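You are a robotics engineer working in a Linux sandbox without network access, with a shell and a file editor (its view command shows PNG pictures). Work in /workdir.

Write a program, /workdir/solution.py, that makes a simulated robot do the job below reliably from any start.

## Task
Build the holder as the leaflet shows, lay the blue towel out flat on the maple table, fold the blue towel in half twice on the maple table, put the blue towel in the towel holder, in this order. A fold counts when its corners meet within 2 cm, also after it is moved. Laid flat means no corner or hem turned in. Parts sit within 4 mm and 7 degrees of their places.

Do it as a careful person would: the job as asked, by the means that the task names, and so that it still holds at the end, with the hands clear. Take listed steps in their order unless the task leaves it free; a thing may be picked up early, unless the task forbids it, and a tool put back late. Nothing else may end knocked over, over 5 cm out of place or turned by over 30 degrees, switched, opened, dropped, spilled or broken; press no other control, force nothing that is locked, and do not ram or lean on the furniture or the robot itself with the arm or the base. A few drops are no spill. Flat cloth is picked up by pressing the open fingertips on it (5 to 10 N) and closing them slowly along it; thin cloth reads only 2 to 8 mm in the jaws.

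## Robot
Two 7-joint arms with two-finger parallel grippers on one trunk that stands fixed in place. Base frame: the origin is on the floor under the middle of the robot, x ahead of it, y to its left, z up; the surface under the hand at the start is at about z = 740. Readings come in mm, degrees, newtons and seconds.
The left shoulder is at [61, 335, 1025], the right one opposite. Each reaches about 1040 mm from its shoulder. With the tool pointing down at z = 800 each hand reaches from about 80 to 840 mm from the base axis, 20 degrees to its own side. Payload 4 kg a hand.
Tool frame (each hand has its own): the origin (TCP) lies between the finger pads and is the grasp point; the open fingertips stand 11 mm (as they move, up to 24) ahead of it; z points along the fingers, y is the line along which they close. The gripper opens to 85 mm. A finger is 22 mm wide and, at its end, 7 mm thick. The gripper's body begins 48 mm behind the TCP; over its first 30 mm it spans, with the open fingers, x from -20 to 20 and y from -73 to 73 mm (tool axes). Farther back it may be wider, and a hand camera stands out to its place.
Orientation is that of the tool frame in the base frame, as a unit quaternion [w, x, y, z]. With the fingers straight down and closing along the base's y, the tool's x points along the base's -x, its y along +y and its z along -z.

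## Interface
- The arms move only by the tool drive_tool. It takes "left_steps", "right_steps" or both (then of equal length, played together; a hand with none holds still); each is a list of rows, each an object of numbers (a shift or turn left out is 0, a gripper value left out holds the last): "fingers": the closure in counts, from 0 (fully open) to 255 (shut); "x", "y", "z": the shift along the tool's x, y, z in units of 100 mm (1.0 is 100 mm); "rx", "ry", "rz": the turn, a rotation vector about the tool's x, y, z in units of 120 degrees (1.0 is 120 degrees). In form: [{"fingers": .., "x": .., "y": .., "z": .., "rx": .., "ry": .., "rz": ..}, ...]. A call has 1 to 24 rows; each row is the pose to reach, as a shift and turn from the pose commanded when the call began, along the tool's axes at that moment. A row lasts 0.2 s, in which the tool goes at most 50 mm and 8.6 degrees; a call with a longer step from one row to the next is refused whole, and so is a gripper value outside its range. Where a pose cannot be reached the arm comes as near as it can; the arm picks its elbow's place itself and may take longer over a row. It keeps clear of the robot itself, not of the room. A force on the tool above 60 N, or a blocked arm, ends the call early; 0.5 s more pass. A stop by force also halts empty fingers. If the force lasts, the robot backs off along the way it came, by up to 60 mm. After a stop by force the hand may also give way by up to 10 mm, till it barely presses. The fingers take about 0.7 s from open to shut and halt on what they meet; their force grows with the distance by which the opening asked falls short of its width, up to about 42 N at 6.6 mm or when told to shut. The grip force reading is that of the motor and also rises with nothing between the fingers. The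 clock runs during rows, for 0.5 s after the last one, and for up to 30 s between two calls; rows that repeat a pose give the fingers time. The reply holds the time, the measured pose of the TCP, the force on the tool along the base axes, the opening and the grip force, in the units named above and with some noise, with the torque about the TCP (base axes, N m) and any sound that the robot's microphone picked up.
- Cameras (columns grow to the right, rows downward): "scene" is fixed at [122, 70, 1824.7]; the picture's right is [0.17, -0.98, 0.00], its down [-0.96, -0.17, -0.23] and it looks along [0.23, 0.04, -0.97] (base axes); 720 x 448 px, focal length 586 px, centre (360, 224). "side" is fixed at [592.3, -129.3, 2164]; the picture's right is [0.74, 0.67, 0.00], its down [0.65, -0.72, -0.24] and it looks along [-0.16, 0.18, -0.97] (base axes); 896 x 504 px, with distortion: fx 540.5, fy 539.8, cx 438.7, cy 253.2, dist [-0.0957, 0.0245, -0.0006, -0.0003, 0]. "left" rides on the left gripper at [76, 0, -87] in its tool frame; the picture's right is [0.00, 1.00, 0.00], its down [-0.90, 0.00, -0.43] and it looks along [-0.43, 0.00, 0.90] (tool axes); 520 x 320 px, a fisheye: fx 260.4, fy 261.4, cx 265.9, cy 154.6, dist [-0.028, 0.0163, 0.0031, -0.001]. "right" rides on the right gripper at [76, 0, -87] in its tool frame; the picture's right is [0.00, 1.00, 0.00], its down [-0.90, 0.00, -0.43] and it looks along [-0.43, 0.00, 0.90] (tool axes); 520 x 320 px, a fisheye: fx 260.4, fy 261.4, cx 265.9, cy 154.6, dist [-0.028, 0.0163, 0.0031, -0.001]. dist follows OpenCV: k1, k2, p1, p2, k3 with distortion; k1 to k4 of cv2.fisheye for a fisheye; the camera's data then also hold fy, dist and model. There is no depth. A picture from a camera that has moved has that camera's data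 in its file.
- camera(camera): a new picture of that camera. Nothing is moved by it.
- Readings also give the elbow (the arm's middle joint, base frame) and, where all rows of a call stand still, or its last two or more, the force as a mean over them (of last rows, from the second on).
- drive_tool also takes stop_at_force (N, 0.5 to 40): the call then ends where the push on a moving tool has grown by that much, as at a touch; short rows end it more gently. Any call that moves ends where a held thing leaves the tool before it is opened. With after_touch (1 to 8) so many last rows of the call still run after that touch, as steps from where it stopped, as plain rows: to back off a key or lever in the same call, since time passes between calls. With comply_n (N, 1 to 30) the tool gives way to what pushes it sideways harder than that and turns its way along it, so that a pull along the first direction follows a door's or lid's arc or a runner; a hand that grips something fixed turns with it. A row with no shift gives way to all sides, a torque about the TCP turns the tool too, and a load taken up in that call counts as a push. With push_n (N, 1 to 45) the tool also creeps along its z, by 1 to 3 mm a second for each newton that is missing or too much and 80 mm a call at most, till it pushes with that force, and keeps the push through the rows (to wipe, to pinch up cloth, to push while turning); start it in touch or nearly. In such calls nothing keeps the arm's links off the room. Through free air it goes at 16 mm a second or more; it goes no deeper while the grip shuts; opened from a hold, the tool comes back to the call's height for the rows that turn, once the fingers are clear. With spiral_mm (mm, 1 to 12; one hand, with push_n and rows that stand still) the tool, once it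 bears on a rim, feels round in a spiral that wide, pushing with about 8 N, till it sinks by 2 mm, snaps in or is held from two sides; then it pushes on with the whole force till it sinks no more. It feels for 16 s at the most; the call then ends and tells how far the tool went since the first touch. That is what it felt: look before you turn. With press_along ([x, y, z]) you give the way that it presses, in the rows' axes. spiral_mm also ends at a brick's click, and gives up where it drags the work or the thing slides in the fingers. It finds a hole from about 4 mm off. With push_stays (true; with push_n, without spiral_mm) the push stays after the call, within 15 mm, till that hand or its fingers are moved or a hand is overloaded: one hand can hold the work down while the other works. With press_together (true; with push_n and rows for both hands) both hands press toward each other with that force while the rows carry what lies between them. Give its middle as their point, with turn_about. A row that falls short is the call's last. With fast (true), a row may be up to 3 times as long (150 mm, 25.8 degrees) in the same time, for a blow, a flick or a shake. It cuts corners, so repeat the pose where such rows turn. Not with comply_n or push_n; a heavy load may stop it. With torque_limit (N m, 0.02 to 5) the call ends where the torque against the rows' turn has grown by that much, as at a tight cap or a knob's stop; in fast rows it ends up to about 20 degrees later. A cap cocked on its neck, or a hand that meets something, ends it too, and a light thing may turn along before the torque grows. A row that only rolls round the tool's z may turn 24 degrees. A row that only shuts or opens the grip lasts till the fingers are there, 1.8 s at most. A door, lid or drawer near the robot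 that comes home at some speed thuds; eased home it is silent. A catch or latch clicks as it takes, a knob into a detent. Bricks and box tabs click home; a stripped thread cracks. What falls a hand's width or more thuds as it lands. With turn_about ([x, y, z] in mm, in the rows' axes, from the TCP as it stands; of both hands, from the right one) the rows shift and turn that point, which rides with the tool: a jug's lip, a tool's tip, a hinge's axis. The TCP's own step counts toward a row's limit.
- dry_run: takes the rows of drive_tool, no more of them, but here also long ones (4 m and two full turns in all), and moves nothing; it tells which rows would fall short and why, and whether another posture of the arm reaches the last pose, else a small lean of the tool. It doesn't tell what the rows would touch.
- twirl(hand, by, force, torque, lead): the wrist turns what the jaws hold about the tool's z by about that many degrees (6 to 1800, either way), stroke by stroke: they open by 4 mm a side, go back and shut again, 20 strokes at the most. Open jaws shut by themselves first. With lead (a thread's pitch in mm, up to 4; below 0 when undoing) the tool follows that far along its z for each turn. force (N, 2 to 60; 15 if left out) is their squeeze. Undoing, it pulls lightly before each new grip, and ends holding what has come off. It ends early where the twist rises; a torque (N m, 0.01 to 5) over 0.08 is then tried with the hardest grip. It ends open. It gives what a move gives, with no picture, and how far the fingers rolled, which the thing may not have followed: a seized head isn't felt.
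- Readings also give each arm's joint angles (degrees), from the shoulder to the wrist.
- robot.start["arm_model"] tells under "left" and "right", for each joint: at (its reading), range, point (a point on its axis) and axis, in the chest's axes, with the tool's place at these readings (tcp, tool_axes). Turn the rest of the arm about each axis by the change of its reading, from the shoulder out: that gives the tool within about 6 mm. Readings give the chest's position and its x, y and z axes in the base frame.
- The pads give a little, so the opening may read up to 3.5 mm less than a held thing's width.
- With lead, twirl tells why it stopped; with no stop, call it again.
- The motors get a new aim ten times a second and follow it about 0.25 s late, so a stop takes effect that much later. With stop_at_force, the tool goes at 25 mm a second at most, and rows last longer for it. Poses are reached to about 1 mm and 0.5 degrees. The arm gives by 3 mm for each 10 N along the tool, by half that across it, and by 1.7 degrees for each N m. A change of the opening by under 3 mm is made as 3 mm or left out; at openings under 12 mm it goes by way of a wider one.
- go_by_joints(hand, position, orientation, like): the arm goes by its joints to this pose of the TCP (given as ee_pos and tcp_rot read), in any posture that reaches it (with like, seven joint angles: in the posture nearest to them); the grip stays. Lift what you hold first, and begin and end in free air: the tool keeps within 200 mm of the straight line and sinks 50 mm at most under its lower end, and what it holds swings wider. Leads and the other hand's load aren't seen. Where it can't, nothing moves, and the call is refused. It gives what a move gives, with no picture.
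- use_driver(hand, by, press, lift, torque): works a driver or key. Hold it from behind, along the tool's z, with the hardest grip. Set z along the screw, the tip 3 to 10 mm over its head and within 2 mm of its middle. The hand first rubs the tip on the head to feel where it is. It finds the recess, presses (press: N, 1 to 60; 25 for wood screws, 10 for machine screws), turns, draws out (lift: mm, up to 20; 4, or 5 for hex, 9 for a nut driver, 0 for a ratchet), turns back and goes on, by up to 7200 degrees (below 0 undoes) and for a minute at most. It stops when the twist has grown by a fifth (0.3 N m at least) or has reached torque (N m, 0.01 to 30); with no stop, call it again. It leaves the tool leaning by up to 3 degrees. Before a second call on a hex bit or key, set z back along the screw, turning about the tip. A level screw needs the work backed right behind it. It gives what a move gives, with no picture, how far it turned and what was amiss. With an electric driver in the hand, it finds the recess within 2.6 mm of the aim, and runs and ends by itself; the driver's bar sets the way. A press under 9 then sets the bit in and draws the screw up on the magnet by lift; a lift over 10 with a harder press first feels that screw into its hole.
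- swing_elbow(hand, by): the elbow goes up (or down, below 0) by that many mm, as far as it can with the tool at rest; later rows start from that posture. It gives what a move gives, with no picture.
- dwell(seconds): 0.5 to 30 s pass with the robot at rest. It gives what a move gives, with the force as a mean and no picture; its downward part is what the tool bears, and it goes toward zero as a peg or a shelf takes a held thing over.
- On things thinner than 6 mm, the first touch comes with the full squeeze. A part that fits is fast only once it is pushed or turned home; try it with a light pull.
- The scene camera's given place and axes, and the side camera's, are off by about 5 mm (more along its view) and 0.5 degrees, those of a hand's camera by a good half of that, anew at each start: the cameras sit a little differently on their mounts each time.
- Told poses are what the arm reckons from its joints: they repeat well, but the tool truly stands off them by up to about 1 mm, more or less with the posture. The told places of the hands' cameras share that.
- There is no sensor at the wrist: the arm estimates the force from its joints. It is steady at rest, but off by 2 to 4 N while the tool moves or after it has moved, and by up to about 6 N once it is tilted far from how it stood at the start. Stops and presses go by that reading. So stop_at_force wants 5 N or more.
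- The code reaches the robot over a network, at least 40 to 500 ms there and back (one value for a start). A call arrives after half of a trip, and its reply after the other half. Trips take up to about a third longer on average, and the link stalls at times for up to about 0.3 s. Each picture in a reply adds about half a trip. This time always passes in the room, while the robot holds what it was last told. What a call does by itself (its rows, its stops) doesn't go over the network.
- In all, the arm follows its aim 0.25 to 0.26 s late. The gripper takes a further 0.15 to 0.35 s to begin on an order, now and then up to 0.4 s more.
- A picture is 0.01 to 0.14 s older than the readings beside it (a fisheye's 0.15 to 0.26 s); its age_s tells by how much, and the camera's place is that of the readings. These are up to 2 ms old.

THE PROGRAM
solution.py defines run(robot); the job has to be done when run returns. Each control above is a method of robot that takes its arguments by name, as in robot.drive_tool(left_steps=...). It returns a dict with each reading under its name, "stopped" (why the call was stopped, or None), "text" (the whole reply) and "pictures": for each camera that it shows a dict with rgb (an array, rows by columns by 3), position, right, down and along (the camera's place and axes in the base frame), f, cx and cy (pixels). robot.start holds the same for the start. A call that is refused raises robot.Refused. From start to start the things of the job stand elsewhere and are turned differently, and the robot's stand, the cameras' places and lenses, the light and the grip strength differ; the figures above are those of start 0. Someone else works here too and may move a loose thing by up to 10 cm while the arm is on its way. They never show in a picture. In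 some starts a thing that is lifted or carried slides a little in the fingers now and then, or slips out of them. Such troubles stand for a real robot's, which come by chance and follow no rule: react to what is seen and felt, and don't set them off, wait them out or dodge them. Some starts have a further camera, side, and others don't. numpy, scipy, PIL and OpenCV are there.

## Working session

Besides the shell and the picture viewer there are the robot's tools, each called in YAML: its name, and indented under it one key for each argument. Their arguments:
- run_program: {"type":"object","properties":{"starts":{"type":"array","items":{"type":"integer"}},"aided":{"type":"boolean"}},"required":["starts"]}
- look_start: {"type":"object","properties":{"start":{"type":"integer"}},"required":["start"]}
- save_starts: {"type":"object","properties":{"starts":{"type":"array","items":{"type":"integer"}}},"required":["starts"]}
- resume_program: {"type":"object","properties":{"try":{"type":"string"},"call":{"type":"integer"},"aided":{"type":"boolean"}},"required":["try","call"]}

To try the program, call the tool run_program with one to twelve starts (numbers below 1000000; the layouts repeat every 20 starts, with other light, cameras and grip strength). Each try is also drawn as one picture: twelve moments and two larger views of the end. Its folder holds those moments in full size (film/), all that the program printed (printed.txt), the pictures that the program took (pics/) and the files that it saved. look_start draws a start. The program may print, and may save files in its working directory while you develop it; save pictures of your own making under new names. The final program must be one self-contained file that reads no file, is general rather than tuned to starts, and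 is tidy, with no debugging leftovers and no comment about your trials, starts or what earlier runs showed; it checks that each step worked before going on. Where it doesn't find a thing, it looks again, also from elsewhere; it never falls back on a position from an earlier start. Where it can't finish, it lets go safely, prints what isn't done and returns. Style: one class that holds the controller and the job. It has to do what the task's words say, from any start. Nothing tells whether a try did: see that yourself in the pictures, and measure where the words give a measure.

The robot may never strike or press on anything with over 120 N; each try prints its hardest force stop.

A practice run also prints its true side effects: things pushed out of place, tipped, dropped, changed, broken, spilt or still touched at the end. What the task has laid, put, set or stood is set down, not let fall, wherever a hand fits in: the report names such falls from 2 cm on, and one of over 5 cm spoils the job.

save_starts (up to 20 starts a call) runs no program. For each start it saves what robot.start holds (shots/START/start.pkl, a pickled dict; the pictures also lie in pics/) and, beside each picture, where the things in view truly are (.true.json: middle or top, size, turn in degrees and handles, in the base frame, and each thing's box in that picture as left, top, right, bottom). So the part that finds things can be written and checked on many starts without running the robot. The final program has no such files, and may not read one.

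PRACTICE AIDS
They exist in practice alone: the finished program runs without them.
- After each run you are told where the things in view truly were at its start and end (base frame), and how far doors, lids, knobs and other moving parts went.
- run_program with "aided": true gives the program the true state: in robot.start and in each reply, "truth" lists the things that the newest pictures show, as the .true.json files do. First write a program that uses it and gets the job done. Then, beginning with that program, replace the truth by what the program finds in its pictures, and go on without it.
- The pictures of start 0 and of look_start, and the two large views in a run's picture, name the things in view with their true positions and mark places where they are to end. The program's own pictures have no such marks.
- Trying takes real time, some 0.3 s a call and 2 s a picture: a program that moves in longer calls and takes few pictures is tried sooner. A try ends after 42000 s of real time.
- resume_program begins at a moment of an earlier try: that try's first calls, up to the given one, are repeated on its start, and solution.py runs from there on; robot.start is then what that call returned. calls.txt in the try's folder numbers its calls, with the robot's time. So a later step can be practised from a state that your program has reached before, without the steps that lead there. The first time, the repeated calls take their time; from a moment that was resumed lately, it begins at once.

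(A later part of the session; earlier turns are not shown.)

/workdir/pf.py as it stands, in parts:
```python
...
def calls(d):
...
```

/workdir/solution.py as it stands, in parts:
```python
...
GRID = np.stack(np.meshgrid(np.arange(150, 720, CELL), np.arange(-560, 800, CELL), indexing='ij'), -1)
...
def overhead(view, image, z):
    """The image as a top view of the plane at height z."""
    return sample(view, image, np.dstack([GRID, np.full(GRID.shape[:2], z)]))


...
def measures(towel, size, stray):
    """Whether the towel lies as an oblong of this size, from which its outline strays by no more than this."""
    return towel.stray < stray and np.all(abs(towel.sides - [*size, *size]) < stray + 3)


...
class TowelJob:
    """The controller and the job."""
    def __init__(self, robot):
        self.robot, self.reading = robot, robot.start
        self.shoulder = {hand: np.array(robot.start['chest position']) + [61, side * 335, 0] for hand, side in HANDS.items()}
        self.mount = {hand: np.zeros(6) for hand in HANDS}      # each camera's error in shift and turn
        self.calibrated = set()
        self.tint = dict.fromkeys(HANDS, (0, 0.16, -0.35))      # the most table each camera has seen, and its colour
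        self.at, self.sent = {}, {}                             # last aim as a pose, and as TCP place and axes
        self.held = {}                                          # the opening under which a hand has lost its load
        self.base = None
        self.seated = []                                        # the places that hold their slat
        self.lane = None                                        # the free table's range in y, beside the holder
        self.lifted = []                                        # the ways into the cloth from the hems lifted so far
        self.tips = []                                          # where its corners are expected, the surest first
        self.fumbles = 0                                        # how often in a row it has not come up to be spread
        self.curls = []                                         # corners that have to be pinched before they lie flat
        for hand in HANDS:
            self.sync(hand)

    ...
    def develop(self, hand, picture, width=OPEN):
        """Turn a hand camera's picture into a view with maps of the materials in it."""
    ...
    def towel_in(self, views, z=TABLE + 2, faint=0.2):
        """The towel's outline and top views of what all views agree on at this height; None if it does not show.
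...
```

```bash
cd /workdir; sed -n 316,346p solution.py; cat > rec.py <<'EOF'
import sys, json, glob, os, numpy as np, cv2, pickle
from PIL import Image
from types import SimpleNamespace
import solution as S
def load(p):
    d=json.load(open(p[:-4]+'.json')); d['rgb']=np.array(Image.open(p).convert('RGB')); return d
def go(s):
    D=f'runs/094_start{s}'
    job=S.TowelJob.__new__(S.TowelJob)
    job.mount={h:np.zeros(6) for h in S.HANDS}; job.tint=dict.fromkeys(S.HANDS,(0,0.16,-0.35))
    fs=sorted(glob.glob(D+'/pics/*_left.png')+glob.glob(D+'/pics/*_right.png'),key=lambda p:(int(os.path.basename(p).split('_')[0]),p))
    cams=[l.split() for l in open(D+'/calls.txt') if l.strip().endswith('camera') or ' camera' in l]
    tiles=[];i=2
    while i<len(fs)-1:
        a,b=fs[i],fs[i+1]
        ja,jb=[json.load(open(p[:-4]+'.json')) for p in (a,b)]
        if 'left' in a and 'right' in b and abs(ja['position'][2]-1170)<6 and abs(jb['position'][2]-1170)<6:
            views=[job.develop(h,load(p)) for h,p in (('left',a),('right',b))]
            t=job.towel_in(views)
            n=os.path.basename(a).split('_')[0]
            call=cams[i-2][0] if i-2<len(cams) else '?'
            ims=[np.dstack([S.overhead(v,load(p)['rgb'][...,c].astype(np.float32),742) for c in range(3)]) for v,p in zip(views,(a,b))]
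            im=np.where((S.GRID[...,1]>(ja['position'][1]+jb['position'][1])/2)[...,None],ims[0],ims[1])
            im=np.ascontiguousarray(np.nan_to_num(im).astype(np.uint8))
            y0=int(((ja['position'][1]+jb['position'][1])/2+560)/2)
            if t:
                print(s,n,call,'sides',t.sides.round(),'stray',round(float(t.stray),1),'gaps',t.gaps.round(),'share %.2f'%t.share,
                  'F' if S.measures(t,S.FLAT,11) else 'f' if S.measures(t,S.FLAT,32) else '', 'H' if S.measures(t,S.HALF,17) else '', 'P' if S.measures(t,S.PACKET,7) else 'p' if S.measures(t,S.PACKET,14) else '',flush=True)
            im=np.ascontiguousarray(im[20:220,max(0,y0-130):max(0,y0-130)+260][::-1,::-1])
            cv2.putText(im,str(call),(2,14),0,0.5,(255,0,0),2)
            tiles.append(im); i+=2
        else: i+=1
    while len(tiles)%7: tiles.append(np.zeros_like(tiles[0]))
    Image.fromarray(np.vstack([np.hstack(tiles[k:k+7]) for k in range(0,len(tiles),7)])).save(f'v/rec{s}.png')
for s in sys.argv[1:]: go(s)
EOF
(python rec.py 519 511 > v/r1.txt 2>&1 &) ; python rec.py 509 514 > v/r2.txt 2>&1; sleep 2; cat v/r1.txt v/r2.txt
```

```text
def four_sides(points):
    """The corners of four straight sides along an outline, anticlockwise from near right.

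    Also gives how far the outline strays from these sides, and how far it stays from each corner.
    """
    corners = cv2.boxPoints(cv2.minAreaRect(points.astype(np.float32))).astype(float)
    for _ in range(2):
        lines = []
        for a, b in zip(corners, np.roll(corners, -1, 0)):
            across = unit([a[1] - b[1], b[0] - a[0]])
            along, off = (points - a) @ (b - a) / np.sum((b - a) ** 2), (points - a) @ across
            side = (abs(along - 0.5) < 0.44) & (abs(off) < 25)
            slope, start = np.polyfit(along[side], off[side], 1) if side.sum() > 10 else (0, 0)
            lines.append(np.cross([*(a + start * across), 1], [*(b + (start + slope) * across), 1]))
        meetings = np.cross(np.roll(lines, 1, 0), lines)
        corners = meetings[:, :2] / meetings[:, 2:]
    corners = np.array(sorted(corners, key=lambda corner: bearing(corner - corners.mean(0))))
    strays = [abs(cv2.pointPolygonTest(shape.astype(np.float32), tuple(map(float, point)), True))
              for shape, others in ((corners, points), (points, corners)) for point in others]
    return corners, max(strays), np.array(strays[-4:])


def measures(towel, size, stray):
    """Whether the towel lies as an oblong of this size, from which its outline strays by no more than this."""
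    return towel.stray < stray and np.all(abs(towel.sides - [*size, *size]) < stray + 3)


def striped_middle(towel, xy, across):
    """The point near xy that the top layer's stripes show to be midway between its long hems."""
519 172 141 sides [161. 243. 106. 226.] stray 41.2 gaps [41. 13. 41. 13.] share 0.27   
519 207 172 sides [271. 388. 208. 382.] stray 11.3 gaps [6. 2. 4. 3.] share 0.88   
519 234 197 sides [275. 387. 270. 389.] stray 5.9 gaps [5. 1. 3. 6.] share 1.01 F  
519 256 217 sides [277. 195. 273. 195.] stray 4.2 gaps [1. 0. 4. 3.] share 0.52  H 
519 278 237 sides [217. 249. 240. 268.] stray 57.9 gaps [33. 58.  6.  7.] share 0.52   
519 313 269 sides [277. 379. 267. 392.] stray 4.6 gaps [3. 2. 4. 1.] share 1.01 F  
519 334 289 sides [282. 195. 273. 193.] stray 7.1 gaps [2. 2. 7. 1.] share 0.52  H 
519 356 309 sides [221. 269. 245. 265.] stray 45.7 gaps [46. 16.  6.  6.] share 0.57   
519 389 340 sides [278. 378. 267. 380.] stray 9.7 gaps [ 3. 10.  7.  1.] share 0.99 F  
519 401 352 sides [272. 378. 270. 384.] stray 6.1 gaps [2. 2. 6. 1.] share 0.99 F  
519 423 372 sides [274. 207. 278. 189.] stray 9.8 gaps [ 1.  1. 10.  1.] share 0.53  H 
519 443 392 sides [204. 139. 213. 144.] stray 17.8 gaps [ 9.  5. 11. 18.] share 0.28   
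519 464 412 sides [166. 195. 136. 256.] stray 43.8 gaps [14. 44. 17. 35.] share 0.27   
519 490 436 sides [247.  65. 253. 160.] stray 55.4 gaps [55.  6. 11. 26.] share 0.24   
519 514 459 sides [258.  82. 234. 143.] stray 68.3 gaps [15. 11. 12. 68.] share 0.22   
519 546 490 sides [151. 195. 291. 211.] stray 32.5 gaps [ 9. 24. 26. 12.] share 0.36   
519 567 510 sides [ 84. 394. 158. 377.] stray 62.5 gaps [16. 29. 63.  3.] share 0.38   
519 593 535 sides [245. 234. 265. 343.] stray 27.6 gaps [22. 28. 13.  1.] share 0.59   
519 625 566 sides [256. 356. 275. 381.] stray 13.9 gaps [ 5.  4. 10.  1.] share 0.94 f  
519 649 589 sides [271. 379. 261. 371.] stray 23.4 gaps [ 6. 15. 16. 23.] share 0.94 f  
519 662 602 sides [279. 380. 261. 412.] stray 18.8 gaps [ 0.  7.  5. 19.] share 1.02 f  
519 682 621 sides [273. 387. 255. 388.] stray 17.8 gaps [ 2.  8. 10. 18.] share 0.98 f  
519 694 633 sides [268. 391. 269. 365.] stray 15.1 gaps [ 3.  8. 11. 15.] share 0.97 f  
519 706 645 sides [269. 389. 268. 366.] stray 15.8 gaps [ 2.  8. 11. 16.] share 0.97 f  
519 732 670 sides [272. 359. 273. 392.] stray 10.0 gaps [10.  3.  1.  3.] share 0.98 f  
519 754 692 sides [275. 379. 268. 392.] stray 8.4 gaps [8. 5. 2. 1.] share 1.00 F  
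519 775 712 sides [277. 199. 291. 194.] stray 20.0 gaps [ 2.  1. 20.  5.] share 0.54   
519 796 732 sides [100. 274. 150. 266.] stray 19.4 gaps [ 7. 12. 19.  6.] share 0.32   
519 821 757 sides [100. 272. 167. 243.] stray 38.3 gaps [ 4. 13. 23. 38.] share 0.30   
519 842 777 sides [122. 387. 239. 355.] stray 30.7 gaps [14. 31. 18.  9.] share 0.62   
519 861 796 sides [142. 359. 235. 381.] stray 18.6 gaps [15. 19. 18.  7.] share 0.64   
519 883 818 sides [269. 368. 260. 342.] stray 18.3 gaps [ 4. 16. 18.  1.] share 0.89   
519 907 841 sides [250. 347. 276. 301.] stray 29.6 gaps [30. 19. 22. 10.] share 0.80   
519 934 867 sides [248. 401. 242. 343.] stray 29.9 gaps [30. 12. 19. 16.] share 0.86   
519 959 892 sides [263. 349. 265. 379.] stray 19.6 gaps [16.  6.  7.  6.] share 0.92   
519 984 917 sides [271. 382. 268. 334.] stray 14.1 gaps [11.  1. 11.  5.] share 0.92   
519 1008 940 sides [260. 367. 273. 353.] stray 18.7 gaps [11.  2. 19.  9.] share 0.91   
519 1021 953 sides [270. 394. 274. 349.] stray 10.7 gaps [ 9.  1. 11.  7.] share 0.96   
519 1047 978 sides [270. 382. 267. 385.] stray 12.6 gaps [13.  4.  4.  4.] share 0.99 f  
519 1059 990 sides [270. 382. 266. 386.] stray 4.7 gaps [5. 3. 4. 5.] share 0.99 F  
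511 190 156 sides [159. 220. 118. 232.] stray 36.7 gaps [37. 16. 27. 13.] share 0.26   
511 225 187 sides [209. 379. 229. 362.] stray 17.8 gaps [ 8. 13. 18.  5.] share 0.77   
511 252 212 sides [224. 379. 281. 384.] stray 10.9 gaps [ 6.  2.  7. 11.] share 0.92   
511 279 237 sides [220. 371. 278. 389.] stray 11.2 gaps [ 7.  7.  3. 11.] share 0.90   
511 302 259 sides [252. 367. 276. 398.] stray 32.4 gaps [ 5. 15. 32.  6.] share 0.96   
511 336 290 sides [272. 343. 202. 397.] stray 23.1 gaps [ 7. 15. 23.  7.] share 0.81   
511 359 312 sides [268. 383. 274. 385.] stray 14.4 gaps [ 1.  5. 14.  4.] share 1.00 f  
511 373 325 sides [267. 384. 274. 386.] stray 14.1 gaps [ 1.  5. 14.  6.] share 1.00 f  
511 398 348 sides [279. 380. 229. 344.] stray 18.6 gaps [ 3. 12. 15.  4.] share 0.88   
511 424 373 sides [277. 365. 241. 390.] stray 19.0 gaps [ 4.  5. 19.  9.] share 0.93 f  
511 437 385 sides [284. 379. 258. 399.] stray 20.9 gaps [ 5. 12. 17.  9.] share 1.01 f  
511 461 408 sides [271. 374. 264. 388.] stray 25.2 gaps [ 7.  2. 25.  7.] share 0.97 f  
511 473 420 sides [272. 383. 263. 388.] stray 23.8 gaps [ 6.  2. 24.  2.] share 0.99 f  
511 496 442 sides [268. 387. 269. 387.] stray 14.2 gaps [ 1.  2. 14.  5.] share 1.00 f  
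511 509 454 sides [268. 385. 269. 388.] stray 11.8 gaps [ 1.  1. 12.  5.] share 1.00 f  
511 533 477 sides [278. 373. 258. 378.] stray 22.0 gaps [22.  6. 14. 11.] share 0.96 f  
511 545 489 sides [277. 377. 258. 376.] stray 21.8 gaps [22.  6. 15.  9.] share 0.96 f  
511 558 501 sides [275. 380. 262. 378.] stray 23.1 gaps [23.  4. 20. 11.] share 0.97 f  
511 584 526 sides [271. 375. 255. 392.] stray 15.0 gaps [ 5.  0. 15. 11.] share 0.96 f  
511 596 538 sides [272. 377. 268. 413.] stray 18.1 gaps [ 5.  0. 14.  7.] share 1.02 f  
511 620 561 sides [270. 373. 271. 386.] stray 20.0 gaps [ 7.  1. 20.  6.] share 0.98 f  
511 632 573 sides [283. 335. 234. 263.] stray 83.4 gaps [13.  6. 83. 39.] share 0.63   
511 656 596 sides [272. 370. 275. 390.] stray 23.4 gaps [ 7.  4. 23.  2.] share 0.99 f  
511 668 608 sides [272. 381. 264. 413.] stray 21.1 gaps [ 9.  3. 19. 11.] share 1.01 f  
511 681 620 sides [270. 378. 267. 385.] stray 19.8 gaps [ 7.  1. 20.  2.] share 0.98 f  
511 703 642 sides [268. 381. 271. 390.] stray 22.2 gaps [ 1.  2. 22.  4.] share 0.99 f  
511 716 654 sides [275. 391. 262. 414.] stray 25.4 gaps [ 4.  5. 25. 11.] share 1.03 f  
511 728 666 sides [272. 379. 266. 387.] stray 22.1 gaps [ 3.  2. 22.  5.] share 0.98 f  
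511 754 691 sides [275. 377. 260. 387.] stray 18.6 gaps [ 3.  0. 19.  6.] share 0.98 f  
511 766 703 sides [195. 143. 212. 208.] stray 49.6 gaps [14. 24. 40.  9.] share 0.29   
511 798 734 sides [201. 209. 240. 162.] stray 17.7 gaps [ 3. 17. 16.  9.] share 0.39   
511 820 755 sides [171. 215. 151. 269.] stray 69.9 gaps [11. 10. 70. 11.] share 0.32   
511 839 774 sides [162. 212. 157. 258.] stray 71.4 gaps [12.  8. 71. 13.] share 0.31   
511 860 794 sides [ 55. 197. 155. 154.] stray 19.1 gaps [3. 6. 8. 7.] share 0.17   
511 891 825 sides [108. 292. 242. 310.] stray 38.0 gaps [26. 38. 24.  9.] share 0.46   
511 911 844 sides [137. 287. 216. 305.] stray 50.9 gaps [51. 42. 20.  8.] share 0.44   
511 936 869 sides [138. 350.  90. 288.] stray 31.0 gaps [24. 14.  7.  9.] share 0.32   
511 957 889 sides [143. 332. 198. 310.] stray 27.9 gaps [20. 21. 20.  7.] share 0.51   
511 982 914 sides [194. 373. 279. 337.] stray 57.7 gaps [13. 58. 18.  7.] share 0.72   
511 1012 943 sides [214. 359. 260. 341.] stray 94.8 gaps [18. 95. 20.  8.] share 0.69   
509 182 150 sides [158. 234. 107. 228.] stray 40.9 gaps [41. 14. 33. 14.] share 0.26   
509 217 181 sides [231. 381. 227. 363.] stray 15.2 gaps [ 9. 14. 11.  2.] share 0.81   
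509 244 206 sides [269. 379. 269. 389.] stray 12.1 gaps [12.  0.  0.  6.] share 0.99 f  
509 257 218 sides [268. 379. 270. 389.] stray 11.6 gaps [12.  0.  1.  2.] share 0.99 f  
509 279 238 sides [280. 202. 281. 193.] stray 17.0 gaps [ 0.  2. 17.  4.] share 0.53   
509 301 259 sides [184. 135. 204. 153.] stray 13.8 gaps [10. 12.  6. 14.] share 0.27   p
509 323 279 sides [186. 133. 198. 161.] stray 17.5 gaps [10. 10.  4. 17.] share 0.27   
509 344 299 sides [203. 129. 151. 171.] stray 15.5 gaps [ 7. 16.  6.  7.] share 0.25   
509 366 319 sides [ 99. 243. 133. 306.] stray 37.1 gaps [37. 18. 14. 25.] share 0.27   
509 392 344 sides [231. 326. 288. 141.] stray 35.8 gaps [36.  0. 28. 30.] share 0.47   
509 418 369 sides [256. 349. 147. 356.] stray 37.4 gaps [30.  3. 13. 37.] share 0.64   
509 441 391 sides [207. 392. 280. 363.] stray 14.3 gaps [ 7. 12. 12. 14.] share 0.86   
509 474 422 sides [233. 380. 253. 386.] stray 15.2 gaps [ 0.  5. 14.  9.] share 0.89   
509 500 447 sides [269. 375. 263. 392.] stray 10.9 gaps [ 4.  5. 11.  4.] share 0.98 f  
509 512 459 sides [269. 389. 268. 419.] stray 26.6 gaps [ 1.  4. 10. 11.] share 1.04 f  
509 525 471 sides [270. 390. 266. 386.] stray 10.2 gaps [ 1.  4. 10.  1.] share 1.00 F  
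509 551 496 sides [271. 383. 269. 386.] stray 12.6 gaps [ 8.  0. 13.  3.] share 1.00 f  
509 563 508 sides [269. 388. 269. 423.] stray 22.8 gaps [ 5.  2. 10. 11.] share 1.05 f  
509 576 520 sides [272. 390. 268. 389.] stray 12.1 gaps [ 4.  3. 12.  2.] share 1.01 f  
509 599 542 sides [274. 388. 268. 392.] stray 16.4 gaps [ 9.  2. 16.  3.] share 1.01 f  
509 611 554 sides [274. 386. 270. 393.] stray 15.3 gaps [ 7.  1. 15.  4.] share 1.01 f  
509 634 576 sides [274. 352. 268. 389.] stray 22.7 gaps [ 3.  9. 17.  4.] share 0.96   
509 658 599 sides [282. 383. 247. 382.] stray 8.6 gaps [6. 6. 3. 4.] share 0.97 f  
509 681 622 sides [271. 380. 267. 390.] stray 15.0 gaps [ 7.  0. 15.  4.] share 0.99 f  
509 694 634 sides [271. 382. 270. 389.] stray 12.4 gaps [ 6.  1. 12.  3.] share 1.00 f  
509 719 659 sides [265. 367. 267. 396.] stray 13.0 gaps [ 6.  9. 13.  5.] share 0.97 f  
509 732 671 sides [264. 372. 267. 394.] stray 12.6 gaps [ 4.  9. 13.  4.] share 0.97 f  
509 744 683 sides [268. 377. 266. 392.] stray 11.9 gaps [ 5.  5. 12.  4.] share 0.98 f  
509 767 705 sides [272. 385. 268. 391.] stray 13.8 gaps [ 2.  3. 14.  2.] share 1.00 f  
509 779 717 sides [274. 386. 265. 392.] stray 12.0 gaps [ 8.  3. 12.  1.] share 1.01 f  
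509 800 737 sides [281. 194. 270. 193.] stray 4.0 gaps [2. 4. 4. 1.] share 0.52  H 
509 820 757 sides [217. 255. 246. 250.] stray 66.7 gaps [49. 67.  8.  8.] share 0.50   
509 853 789 sides [283. 385. 238. 372.] stray 17.2 gaps [ 3. 17. 12.  8.] share 0.94 f  
509 865 801 sides [282. 383. 238. 373.] stray 16.2 gaps [ 2. 16. 12. 10.] share 0.94 f  
509 878 813 sides [286. 379. 229. 376.] stray 17.7 gaps [ 3. 18. 11. 12.] share 0.93   
509 900 835 sides [259. 346. 319. 371.] stray 48.7 gaps [45.  8. 13. 49.] share 0.90   
509 926 860 sides [270. 361. 271. 396.] stray 13.7 gaps [14.  9.  3.  6.] share 0.97 f  
509 938 872 sides [270. 361. 271. 397.] stray 14.6 gaps [15.  9.  2.  6.] share 0.98 f  
509 970 903 sides [270. 360. 238. 399.] stray 23.3 gaps [ 5.  7. 23. 10.] share 0.92 f  
509 983 916 sides [269. 362. 262. 416.] stray 22.8 gaps [6. 5. 8. 6.] share 0.97 f  
514 172 139 sides [160. 249. 104. 224.] stray 44.2 gaps [39. 14. 44. 14.] share 0.27   
514 207 170 sides [248. 381. 224. 386.] stray 19.7 gaps [15. 20. 14.  5.] share 0.85   
514 234 195 sides [221. 369. 283. 388.] stray 12.2 gaps [12.  2.  6. 10.] share 0.91   
514 258 217 sides [268. 387. 273. 393.] stray 15.1 gaps [ 3.  3. 15.  3.] share 1.01 f  
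514 271 229 sides [268. 385. 273. 394.] stray 14.1 gaps [ 4.  5. 14.  3.] share 1.01 f  
514 305 260 sides [254. 379. 281. 389.] stray 15.1 gaps [ 5.  3. 15.  8.] share 0.98 f  
514 317 272 sides [254. 377. 280. 390.] stray 13.8 gaps [ 4.  3. 14.  9.] share 0.98 f  
514 345 298 sides [248. 365. 271. 373.] stray 21.0 gaps [ 6.  9. 20. 13.] share 0.91 f  
514 358 310 sides [249. 369. 271. 374.] stray 21.8 gaps [ 8.  9. 19. 13.] share 0.92 f  
514 371 322 sides [247. 376. 275. 376.] stray 20.5 gaps [ 6.  9. 20.  9.] share 0.94 f  
514 397 347 sides [253. 367. 279. 399.] stray 18.2 gaps [ 7. 18. 11.  7.] share 0.97 f  
514 410 359 sides [254. 374. 278. 396.] stray 11.8 gaps [ 6.  8. 12.  6.] share 0.98 f  
514 422 371 sides [255. 378. 276. 398.] stray 10.0 gaps [ 4.  9. 10.  6.] share 0.98 f  
514 445 393 sides [261. 381. 274. 397.] stray 13.2 gaps [ 0. 13. 13.  8.] share 0.99 f  
514 458 405 sides [266. 381. 272. 397.] stray 10.2 gaps [ 1.  3. 10.  7.] share 1.00 F  
514 484 430 sides [276. 361. 268. 404.] stray 15.1 gaps [ 4.  3. 15. 11.] share 0.99 f  
514 496 442 sides [277. 382. 261. 412.] stray 29.1 gaps [ 5.  5. 29. 13.] share 1.01 f  
514 509 454 sides [274. 369. 268. 394.] stray 22.6 gaps [ 6.  4. 23.  7.] share 0.99 f  
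514 533 477 sides [253. 367. 267. 391.] stray 30.8 gaps [ 4.  1. 31.  9.] share 0.94 f  
514 546 489 sides [183. 284. 202. 321.] stray 88.3 gaps [11. 15. 88. 14.] share 0.43   
514 571 514 sides [166. 398. 165. 287.] stray 63.1 gaps [63. 19.  2.  1.] share 0.47   
514 593 535 sides [116. 409. 136. 253.] stray 27.4 gaps [13. 16.  5.  4.] share 0.30   
514 616 557 sides [174. 254. 152. 386.] stray 25.3 gaps [10.  9. 12. 20.] share 0.45   
514 639 579 sides [186. 356. 181. 317.] stray 57.0 gaps [14. 57. 25.  9.] share 0.54   
514 671 610 sides [231. 139. 199. 169.] stray 61.2 gaps [ 9. 13. 61. 19.] share 0.26   
514 693 631 sides [108. 261. 158. 383.] stray 32.4 gaps [14. 22.  5. 17.] share 0.35   
514 715 653 sides [142. 294. 210. 382.] stray 40.6 gaps [17. 41. 13.  6.] share 0.47   
514 748 685 sides [260. 241. 173. 399.] stray 101.1 gaps [ 18. 101.  13.  18.] share 0.49   
514 778 714 sides [155. 260.  82. 213.] stray 36.4 gaps [12. 23. 28. 10.] share 0.24   
514 799 734 sides [135. 190. 160. 260.] stray 64.7 gaps [19. 24. 65. 19.] share 0.27   
514 823 757 sides [214. 168. 319. 168.] stray 54.8 gaps [55. 15.  9. 18.] share 0.37   
514 846 780 sides [300.  92. 232. 401.] stray 53.6 gaps [23.  0.  4. 17.] share 0.43   
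514 869 802 sides [216. 391. 173. 372.] stray 20.2 gaps [ 9. 14. 12.  2.] share 0.71   
514 894 827 sides [269. 345. 261. 399.] stray 15.5 gaps [ 7.  2.  2. 10.] share 0.94   
514 918 850 sides [269. 353. 277. 399.] stray 11.4 gaps [ 7.  4.  6. 11.] share 0.98   
514 941 873 sides [237. 350. 285. 375.] stray 14.5 gaps [ 9. 14. 12.  6.] share 0.90   
514 964 895 sides [270. 340. 251. 387.] stray 11.5 gaps [6. 5. 3. 3.] share 0.91   
514 989 920 sides [265. 330. 265. 397.] stray 10.9 gaps [ 7.  6. 11. 11.] share 0.91   
514 1021 951 sides [267. 380. 272. 386.] stray 10.6 gaps [ 2. 11.  2.  4.] share 0.99 F  
514 1033 963 sides [267. 382. 271. 385.] stray 4.8 gaps [2. 3. 1. 5.] share 0.99 F  
```

View /workdir/v/rec509.png

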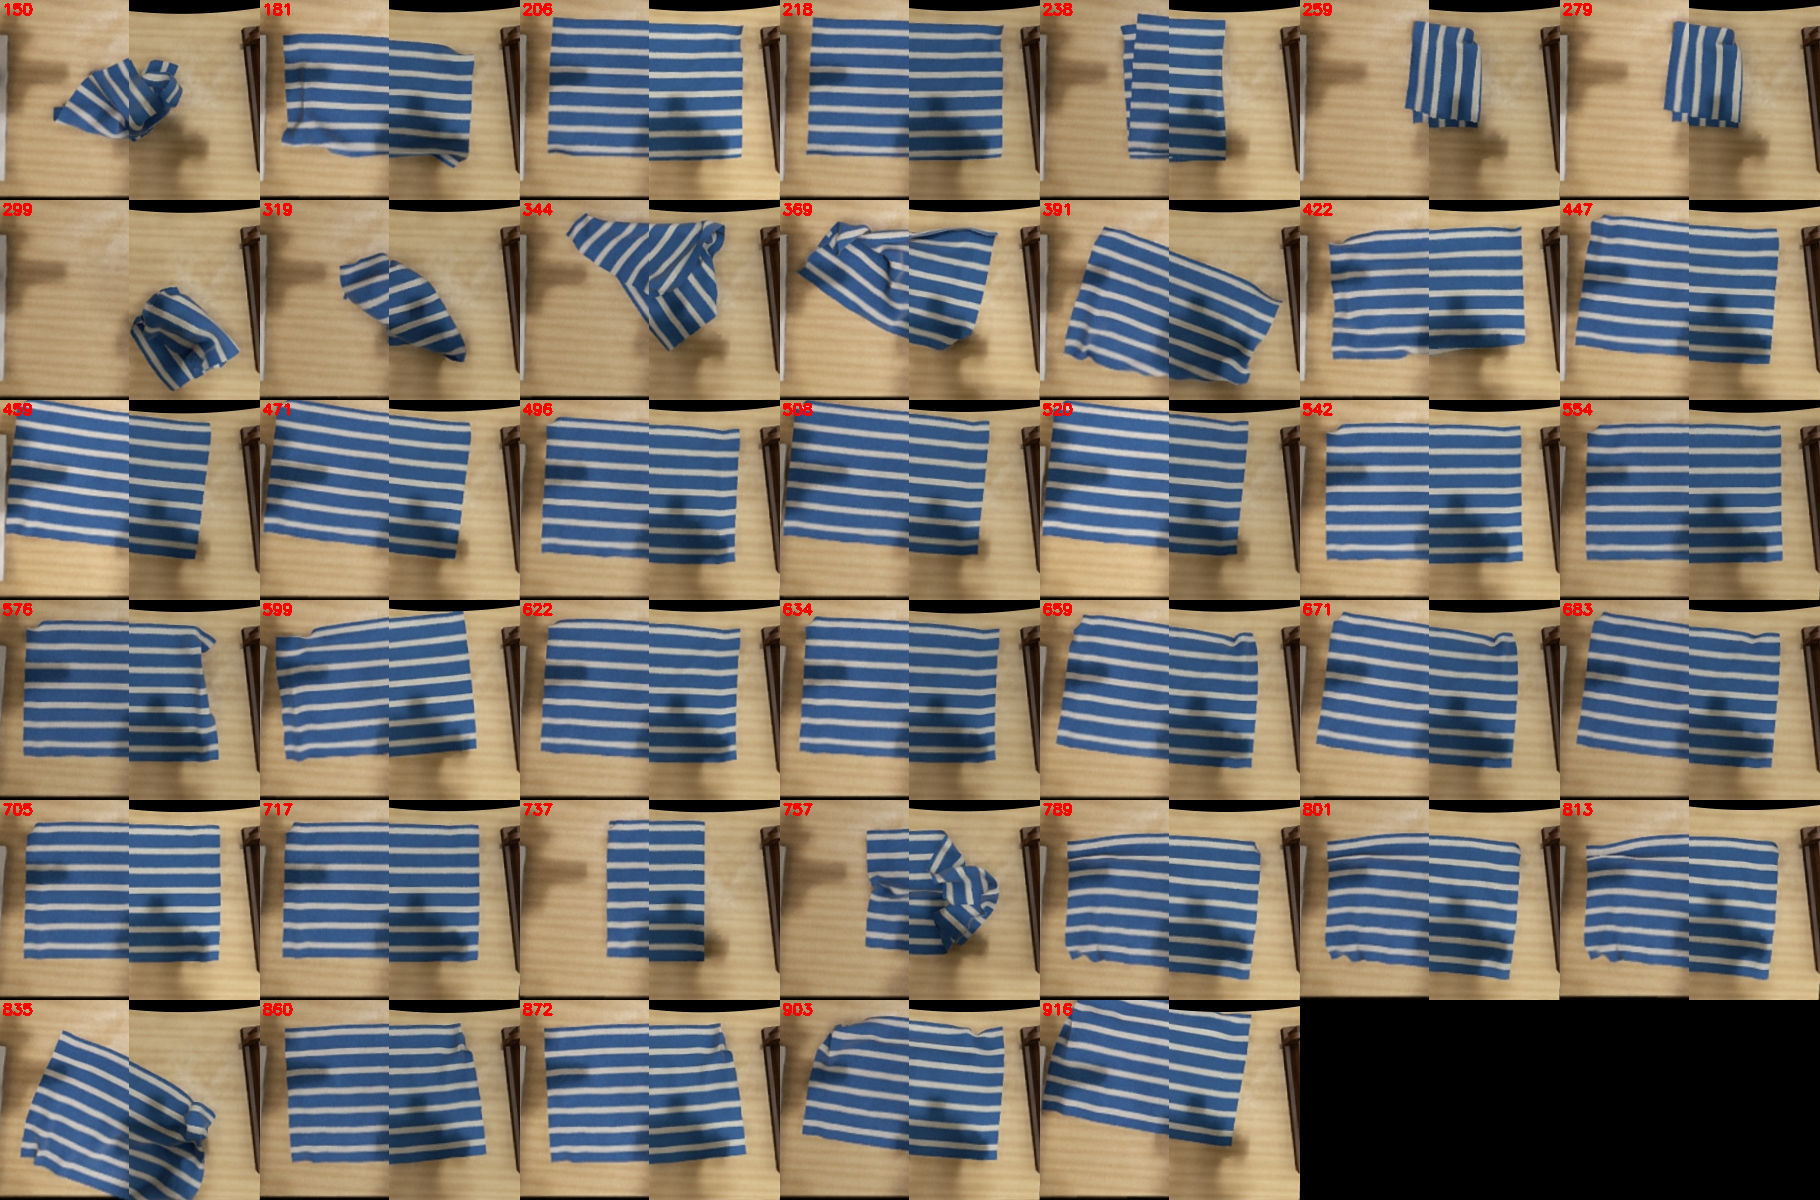

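View /workdir/v/rec511.png

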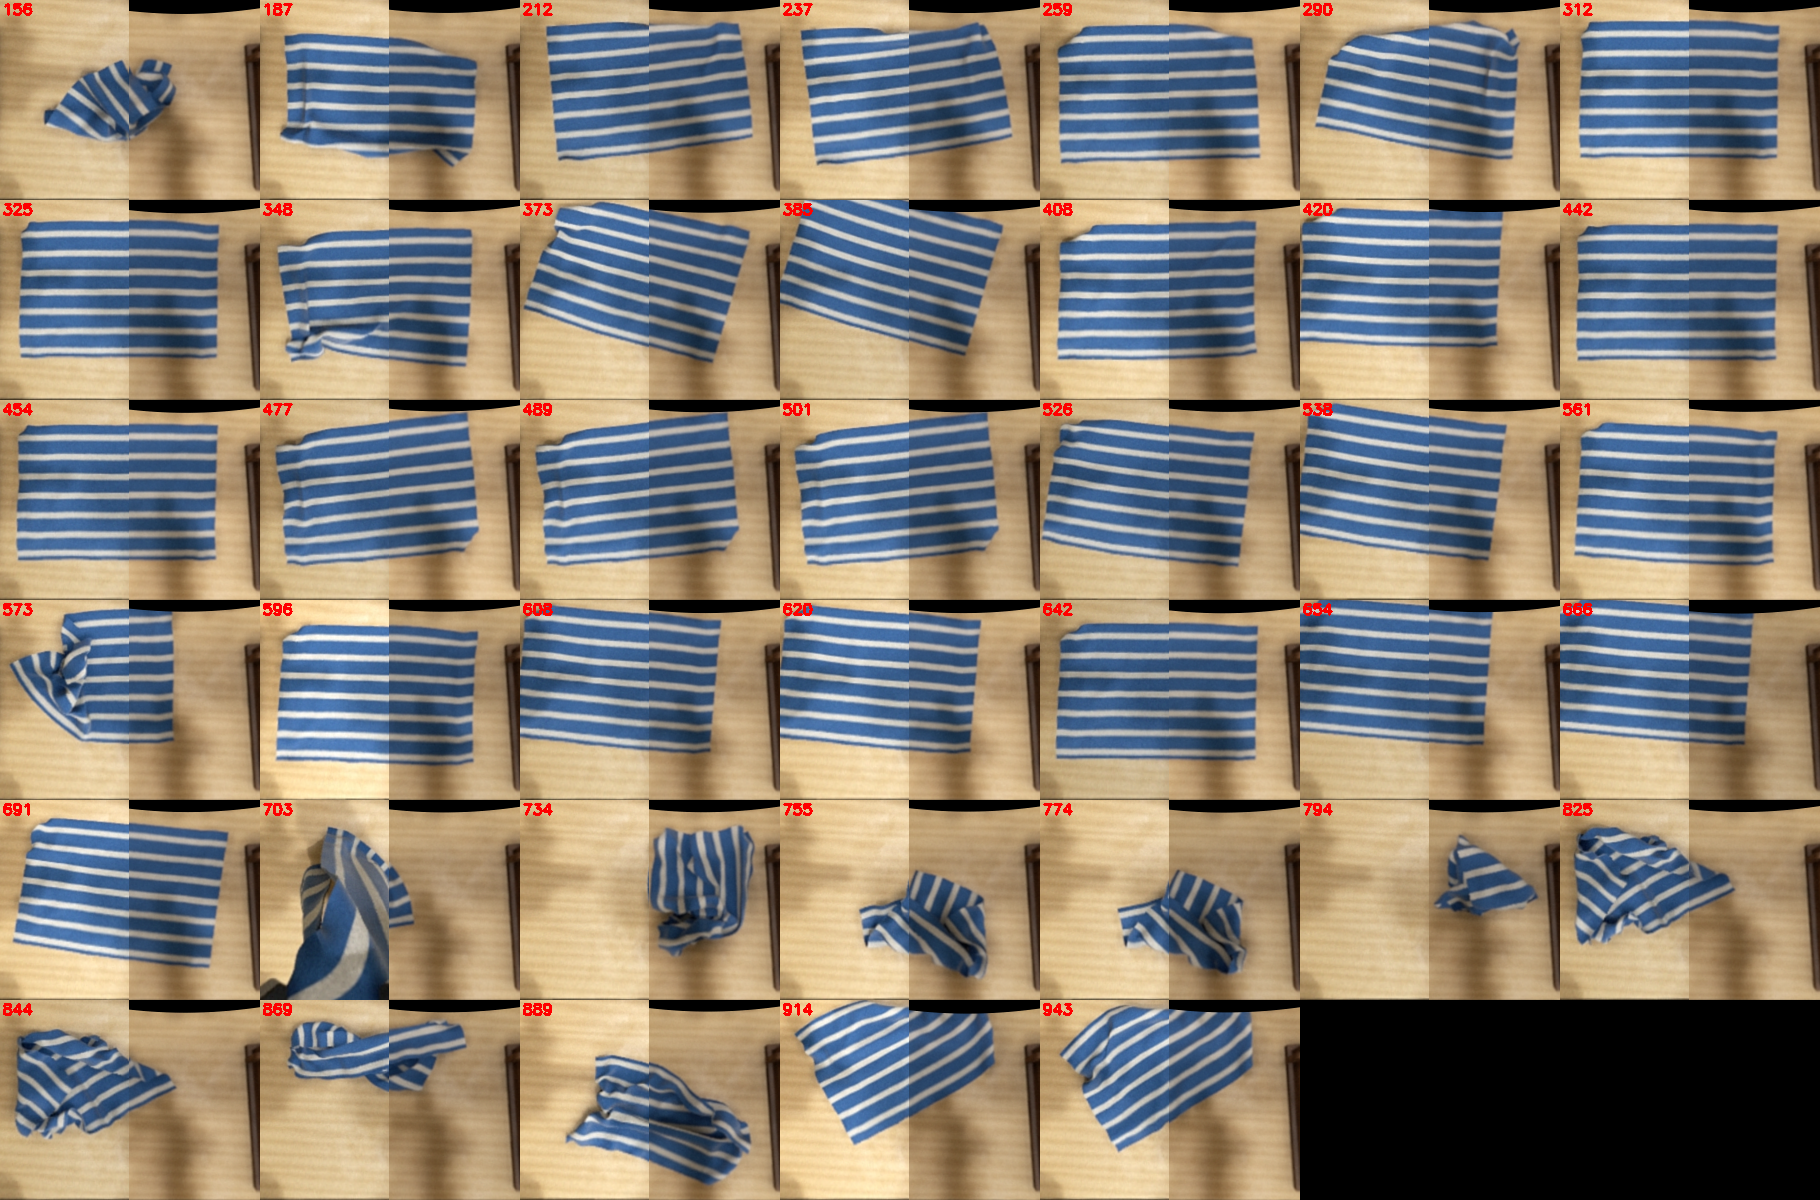

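```bash
cd /workdir; (python rec.py 508 510 512 513 > v/r3.txt 2>&1 &) ; python rec.py 515 516 517 518 > v/r4.txt 2>&1; sleep 2; cat v/r3.txt v/r4.txt
```

```text
508 232 192 sides [160. 241. 109. 226.] stray 39.5 gaps [38. 13. 39. 13.] share 0.27   
508 266 223 sides [165. 397. 276. 384.] stray 8.7 gaps [2. 5. 8. 4.] share 0.81   
508 293 248 sides [273. 392. 275. 394.] stray 5.5 gaps [5. 3. 4. 5.] share 1.03 F  
508 316 269 sides [280. 195. 276. 197.] stray 2.8 gaps [1. 3. 3. 0.] share 0.53  H 
508 338 289 sides [231. 229. 236. 277.] stray 74.3 gaps [74. 36.  5.  7.] share 0.50   
508 371 320 sides [274. 391. 273. 383.] stray 5.7 gaps [1. 3. 6. 3.] share 1.02 F  
508 392 340 sides [278. 194. 275. 196.] stray 3.6 gaps [1. 1. 4. 1.] share 0.52  H 
508 413 360 sides [197. 139. 196. 141.] stray 3.5 gaps [3. 2. 3. 3.] share 0.27   P
508 434 380 sides [197. 137. 197. 142.] stray 4.1 gaps [2. 2. 3. 4.] share 0.27   P
510 210 176 sides [160. 240. 106. 229.] stray 41.1 gaps [41. 12. 39. 14.] share 0.27   
510 245 207 sides [222. 387. 214. 369.] stray 10.5 gaps [1. 2. 6. 6.] share 0.79   
510 272 232 sides [272. 388. 267. 391.] stray 6.6 gaps [4. 2. 2. 7.] share 1.01 F  
510 285 244 sides [274. 387. 269. 392.] stray 3.6 gaps [2. 0. 3. 2.] share 1.02 F  
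510 307 264 sides [279. 194. 275. 197.] stray 3.9 gaps [2. 0. 3. 1.] share 0.52  H 
510 328 284 sides [192. 141. 194. 143.] stray 7.0 gaps [2. 2. 7. 2.] share 0.27   p
510 349 304 sides [194. 140. 195. 143.] stray 4.1 gaps [0. 1. 4. 1.] share 0.27   P
512 365 307 sides [165. 138. 266. 170.] stray 41.8 gaps [14. 11. 42. 16.] share 0.28   
512 399 339 sides [284. 388. 233. 375.] stray 19.8 gaps [20.  6.  6.  7.] share 0.94   
512 426 364 sides [273. 388. 276. 393.] stray 6.4 gaps [6. 4. 2. 5.] share 1.03 F  
512 447 384 sides [280. 192. 279. 193.] stray 2.6 gaps [1. 3. 2. 2.] share 0.52  H 
512 468 404 sides [243. 268. 243. 235.] stray 78.0 gaps [13. 78.  4.  6.] share 0.54   
512 501 435 sides [275. 383. 274. 376.] stray 8.2 gaps [1. 2. 5. 2.] share 1.00 F  
512 522 455 sides [275. 187. 291. 207.] stray 16.4 gaps [ 5.  1.  6. 16.] share 0.54  H 
512 543 475 sides [220. 236. 271. 270.] stray 70.0 gaps [70. 21.  4.  5.] share 0.54   
512 577 507 sides [275. 389. 270. 372.] stray 21.9 gaps [22.  8. 10.  6.] share 0.99 f  
512 589 519 sides [275. 388. 270. 376.] stray 19.3 gaps [19.  7. 10.  5.] share 0.99 f  
512 602 531 sides [274. 389. 271. 375.] stray 19.1 gaps [19.  7.  5.  6.] share 0.99 f  
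512 627 556 sides [272. 389. 276. 389.] stray 7.1 gaps [4. 1. 3. 7.] share 1.02 F  
512 648 576 sides [280. 193. 278. 192.] stray 3.3 gaps [0. 3. 0. 2.] share 0.52  H 
512 669 596 sides [198. 133. 197. 137.] stray 8.2 gaps [4. 1. 8. 2.] share 0.26   p
512 690 616 sides [197. 130. 195. 135.] stray 6.3 gaps [2. 0. 6. 1.] share 0.25   P
513 286 246 sides [132. 255. 171. 164.] stray 48.5 gaps [13. 44. 14. 13.] share 0.26   
513 321 278 sides [235. 390. 225. 376.] stray 17.4 gaps [ 8.  1.  4. 17.] share 0.84   
513 348 303 sides [273. 390. 272. 387.] stray 5.2 gaps [5. 1. 2. 5.] share 1.02 F  
513 369 323 sides [276. 195. 280. 192.] stray 2.8 gaps [0. 0. 2. 2.] share 0.52  H 
513 392 344 sides [198. 135. 198. 137.] stray 8.2 gaps [3. 2. 8. 0.] share 0.26   p
513 413 364 sides [198. 136. 196. 137.] stray 6.5 gaps [3. 2. 7. 1.] share 0.26   P
515 195 162 sides [126. 244. 164. 163.] stray 44.3 gaps [15. 40. 14. 14.] share 0.25   
515 230 193 sides [242. 379. 235. 366.] stray 36.6 gaps [20. 37. 17. 10.] share 0.82   
515 257 218 sides [226. 353. 288. 370.] stray 18.0 gaps [18.  7. 12. 14.] share 0.88   
515 281 240 sides [273. 385. 258. 366.] stray 44.2 gaps [ 9.  8. 44.  1.] share 0.94   
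515 306 263 sides [248. 365. 280. 369.] stray 12.1 gaps [6. 2. 6. 9.] share 0.93 f  
515 331 286 sides [276. 388. 267. 374.] stray 16.7 gaps [13.  4.  8.  7.] share 0.99 f  
515 352 306 sides [278. 181. 285. 186.] stray 8.3 gaps [1. 0. 8. 3.] share 0.50  H 
515 374 326 sides [229. 250. 273. 261.] stray 50.9 gaps [12. 51.  5.  5.] share 0.58   
515 408 358 sides [278. 374. 263. 333.] stray 16.8 gaps [ 5.  7. 17. 12.] share 0.91   
515 434 383 sides [275. 379. 270. 378.] stray 7.8 gaps [5. 3. 3. 7.] share 0.99 F  
515 455 403 sides [276. 188. 278. 181.] stray 7.8 gaps [8. 1. 4. 2.] share 0.49  H 
515 476 423 sides [229. 238. 239. 273.] stray 75.9 gaps [76. 29.  4.  3.] share 0.52   
515 510 455 sides [275. 380. 264. 345.] stray 11.1 gaps [ 6.  5.  8. 11.] share 0.93   
515 536 480 sides [270. 381. 273. 377.] stray 6.3 gaps [5. 2. 2. 5.] share 0.99 F  
515 557 500 sides [276. 187. 275. 184.] stray 2.7 gaps [1. 0. 2. 2.] share 0.49  H 
515 578 520 sides [199. 129. 196. 129.] stray 8.4 gaps [2. 1. 8. 2.] share 0.25   p
515 598 540 sides [200. 131. 194. 133.] stray 5.0 gaps [3. 2. 5. 2.] share 0.25   P
516 171 139 sides [163. 237. 108. 221.] stray 37.0 gaps [37. 15. 34. 13.] share 0.26   
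516 207 170 sides [240. 389. 228. 363.] stray 21.6 gaps [7. 3. 4. 9.] share 0.85   
516 234 195 sides [275. 391. 274. 391.] stray 11.0 gaps [ 5.  1.  2. 11.] share 1.03 f  
516 247 207 sides [273. 390. 276. 391.] stray 5.1 gaps [3. 1. 1. 5.] share 1.03 F  
516 271 228 sides [278. 197. 277. 195.] stray 2.8 gaps [1. 1. 3. 0.] share 0.52  H 
516 292 248 sides [198. 136. 196. 139.] stray 3.3 gaps [3. 0. 2. 1.] share 0.26   P
516 314 268 sides [198. 135. 194. 139.] stray 3.7 gaps [2. 0. 1. 1.] share 0.26   P
517 180 148 sides [160. 219. 120. 232.] stray 35.3 gaps [35. 14. 26. 13.] share 0.27   
517 215 179 sides [225. 380. 260. 389.] stray 27.5 gaps [ 8. 27. 15.  8.] share 0.87   
517 239 201 sides [277. 396. 249. 374.] stray 16.3 gaps [ 5.  3.  8. 16.] share 0.96 f  
517 252 213 sides [279. 393. 262. 366.] stray 9.6 gaps [ 1.  5. 10.  5.] share 0.98 f  
517 265 225 sides [280. 392. 262. 367.] stray 10.3 gaps [ 2.  5. 10.  6.] share 0.98 f  
517 292 250 sides [273. 387. 275. 351.] stray 7.2 gaps [1. 3. 5. 2.] share 0.97   
517 317 273 sides [270. 381. 277. 387.] stray 23.9 gaps [ 7.  1. 24.  7.] share 1.00 f  
517 330 285 sides [271. 380. 277. 389.] stray 22.1 gaps [ 7.  1. 22.  6.] share 1.01 f  
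517 343 297 sides [270. 380. 278. 388.] stray 22.1 gaps [ 7.  1. 22.  6.] share 1.00 f  
517 376 328 sides [260. 377. 282. 390.] stray 22.4 gaps [ 7.  3. 22.  6.] share 0.99 f  
517 389 340 sides [262. 380. 280. 394.] stray 23.3 gaps [ 8.  5. 23.  6.] share 1.00 f  
517 401 352 sides [265. 382. 279. 396.] stray 22.3 gaps [ 4.  4. 22.  5.] share 1.01 f  
517 424 374 sides [264. 383. 275. 383.] stray 21.9 gaps [ 2. 18. 22.  2.] share 0.99 f  
517 437 386 sides [264. 384. 273. 381.] stray 22.8 gaps [ 4. 19. 23.  1.] share 0.98 f  
517 450 398 sides [266. 388. 274. 381.] stray 22.9 gaps [ 4.  7. 23.  1.] share 0.99 f  
517 476 423 sides [267. 375. 270. 391.] stray 7.6 gaps [0. 2. 7. 8.] share 0.99 f  
517 499 445 sides [272. 389. 271. 392.] stray 13.0 gaps [ 0.  4. 13.  2.] share 1.02 f  
517 511 457 sides [272. 390. 271. 390.] stray 13.9 gaps [ 0.  4. 14.  0.] share 1.02 f  
517 535 480 sides [264. 373. 277. 390.] stray 14.0 gaps [ 8.  2. 14.  5.] share 0.99 f  
517 548 492 sides [298. 320. 237. 263.] stray 81.3 gaps [12. 18. 81. 34.] share 0.65   
517 567 511 sides [290. 324. 238. 259.] stray 76.9 gaps [15.  6. 77. 36.] share 0.64   
517 587 530 sides [275. 329. 244. 257.] stray 85.1 gaps [12. 10. 85. 30.] share 0.63   
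517 611 553 sides [220. 203. 254. 155.] stray 58.7 gaps [15. 11. 11.  8.] share 0.35   
517 637 578 sides [174. 349. 166. 347.] stray 24.8 gaps [15.  3. 25. 24.] share 0.56   
517 659 600 sides [267. 384. 268. 393.] stray 14.4 gaps [ 4. 10.  6. 14.] share 1.00 f  
517 672 612 sides [267. 387. 270. 392.] stray 10.4 gaps [ 3. 10.  7.  8.] share 1.00 F  
517 684 624 sides [266. 385. 271. 390.] stray 8.7 gaps [4. 8. 6. 9.] share 1.00 F  
517 706 645 sides [273. 196. 273. 192.] stray 3.5 gaps [3. 3. 3. 0.] share 0.51  H 
517 728 666 sides [192. 140. 200. 143.] stray 9.1 gaps [9. 3. 3. 5.] share 0.27   p
517 748 686 sides [194. 142. 200. 141.] stray 6.3 gaps [6. 3. 3. 4.] share 0.27   P
517 769 706 sides [194. 141. 202. 141.] stray 6.0 gaps [6. 2. 5. 5.] share 0.27   P
518 173 141 sides [157. 242. 105. 222.] stray 41.4 gaps [40. 13. 41. 13.] share 0.26   
518 209 172 sides [247. 380. 247. 383.] stray 17.2 gaps [13. 16. 17. 14.] share 0.89 f  
518 222 184 sides [248. 379. 247. 384.] stray 16.8 gaps [13. 14. 17. 14.] share 0.89 f  
518 235 196 sides [248. 379. 247. 383.] stray 14.9 gaps [13. 13. 15. 14.] share 0.89 f  
518 248 208 sides [250. 389. 238. 383.] stray 12.0 gaps [11. 10. 12.  8.] share 0.90 f  
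518 261 220 sides [251. 389. 238. 382.] stray 11.7 gaps [ 9. 10. 12.  8.] share 0.90 f  
518 288 245 sides [237. 386. 277. 390.] stray 6.8 gaps [4. 2. 5. 7.] share 0.96   
518 312 267 sides [264. 382. 274. 390.] stray 13.2 gaps [ 3. 13.  6.  3.] share 0.99 f  
518 324 279 sides [270. 381. 271. 390.] stray 4.1 gaps [3. 3. 4. 3.] share 1.00 F  
518 351 304 sides [272. 384. 273. 391.] stray 5.6 gaps [5. 3. 5. 6.] share 1.01 F  
518 373 324 sides [276. 192. 275. 193.] stray 2.2 gaps [1. 2. 2. 2.] share 0.51  H 
518 394 344 sides [199. 137. 192. 141.] stray 9.2 gaps [7. 4. 9. 1.] share 0.26   p
518 414 363 sides [197. 133. 194. 150.] stray 7.5 gaps [7. 1. 8. 5.] share 0.27   p
518 434 382 sides [198. 134. 194. 150.] stray 7.4 gaps [6. 2. 7. 5.] share 0.27   p
518 454 401 sides [197. 133. 194. 153.] stray 6.9 gaps [7. 2. 7. 6.] share 0.27   p
518 475 421 sides [198. 143. 136. 213.] stray 8.4 gaps [8. 5. 3. 1.] share 0.28   
518 507 452 sides [230. 137. 280. 125.] stray 39.4 gaps [24. 39. 19. 15.] share 0.30   
518 528 472 sides [ 89. 237. 140. 263.] stray 22.1 gaps [ 8. 22. 15. 13.] share 0.27   
518 552 495 sides [270.  73. 246. 118.] stray 15.2 gaps [15.  9.  6. 14.] share 0.24   
518 573 515 sides [128. 338. 157. 330.] stray 35.3 gaps [15. 30. 35. 11.] share 0.43   
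518 596 537 sides [104. 357. 140. 356.] stray 34.9 gaps [ 6. 31. 35. 14.] share 0.40   
518 617 557 sides [149. 263. 197. 246.] stray 39.4 gaps [28. 17. 17. 38.] share 0.38   
518 641 580 sides [250. 253. 102. 308.] stray 28.3 gaps [18. 28. 21.  4.] share 0.44   
518 663 602 sides [281. 352. 142. 342.] stray 50.9 gaps [ 9. 26. 51. 17.] share 0.61   
518 687 625 sides [248. 375. 182. 385.] stray 9.5 gaps [4. 9. 1. 6.] share 0.78   
518 710 647 sides [270. 382. 265. 389.] stray 16.4 gaps [ 2. 16.  8.  1.] share 0.99 f  
518 722 659 sides [270. 382. 265. 389.] stray 10.2 gaps [ 3. 10.  8.  1.] share 0.99 F  
518 748 684 sides [274. 385. 268. 384.] stray 6.3 gaps [4. 5. 5. 6.] share 1.00 F  
518 768 704 sides [277. 193. 274. 189.] stray 3.4 gaps [3. 2. 3. 0.] share 0.51  H 
518 789 724 sides [196. 135. 197. 136.] stray 5.6 gaps [3. 3. 4. 6.] share 0.26   P
518 809 744 sides [196. 134. 197. 138.] stray 6.1 gaps [3. 3. 3. 6.] share 0.26   P
```

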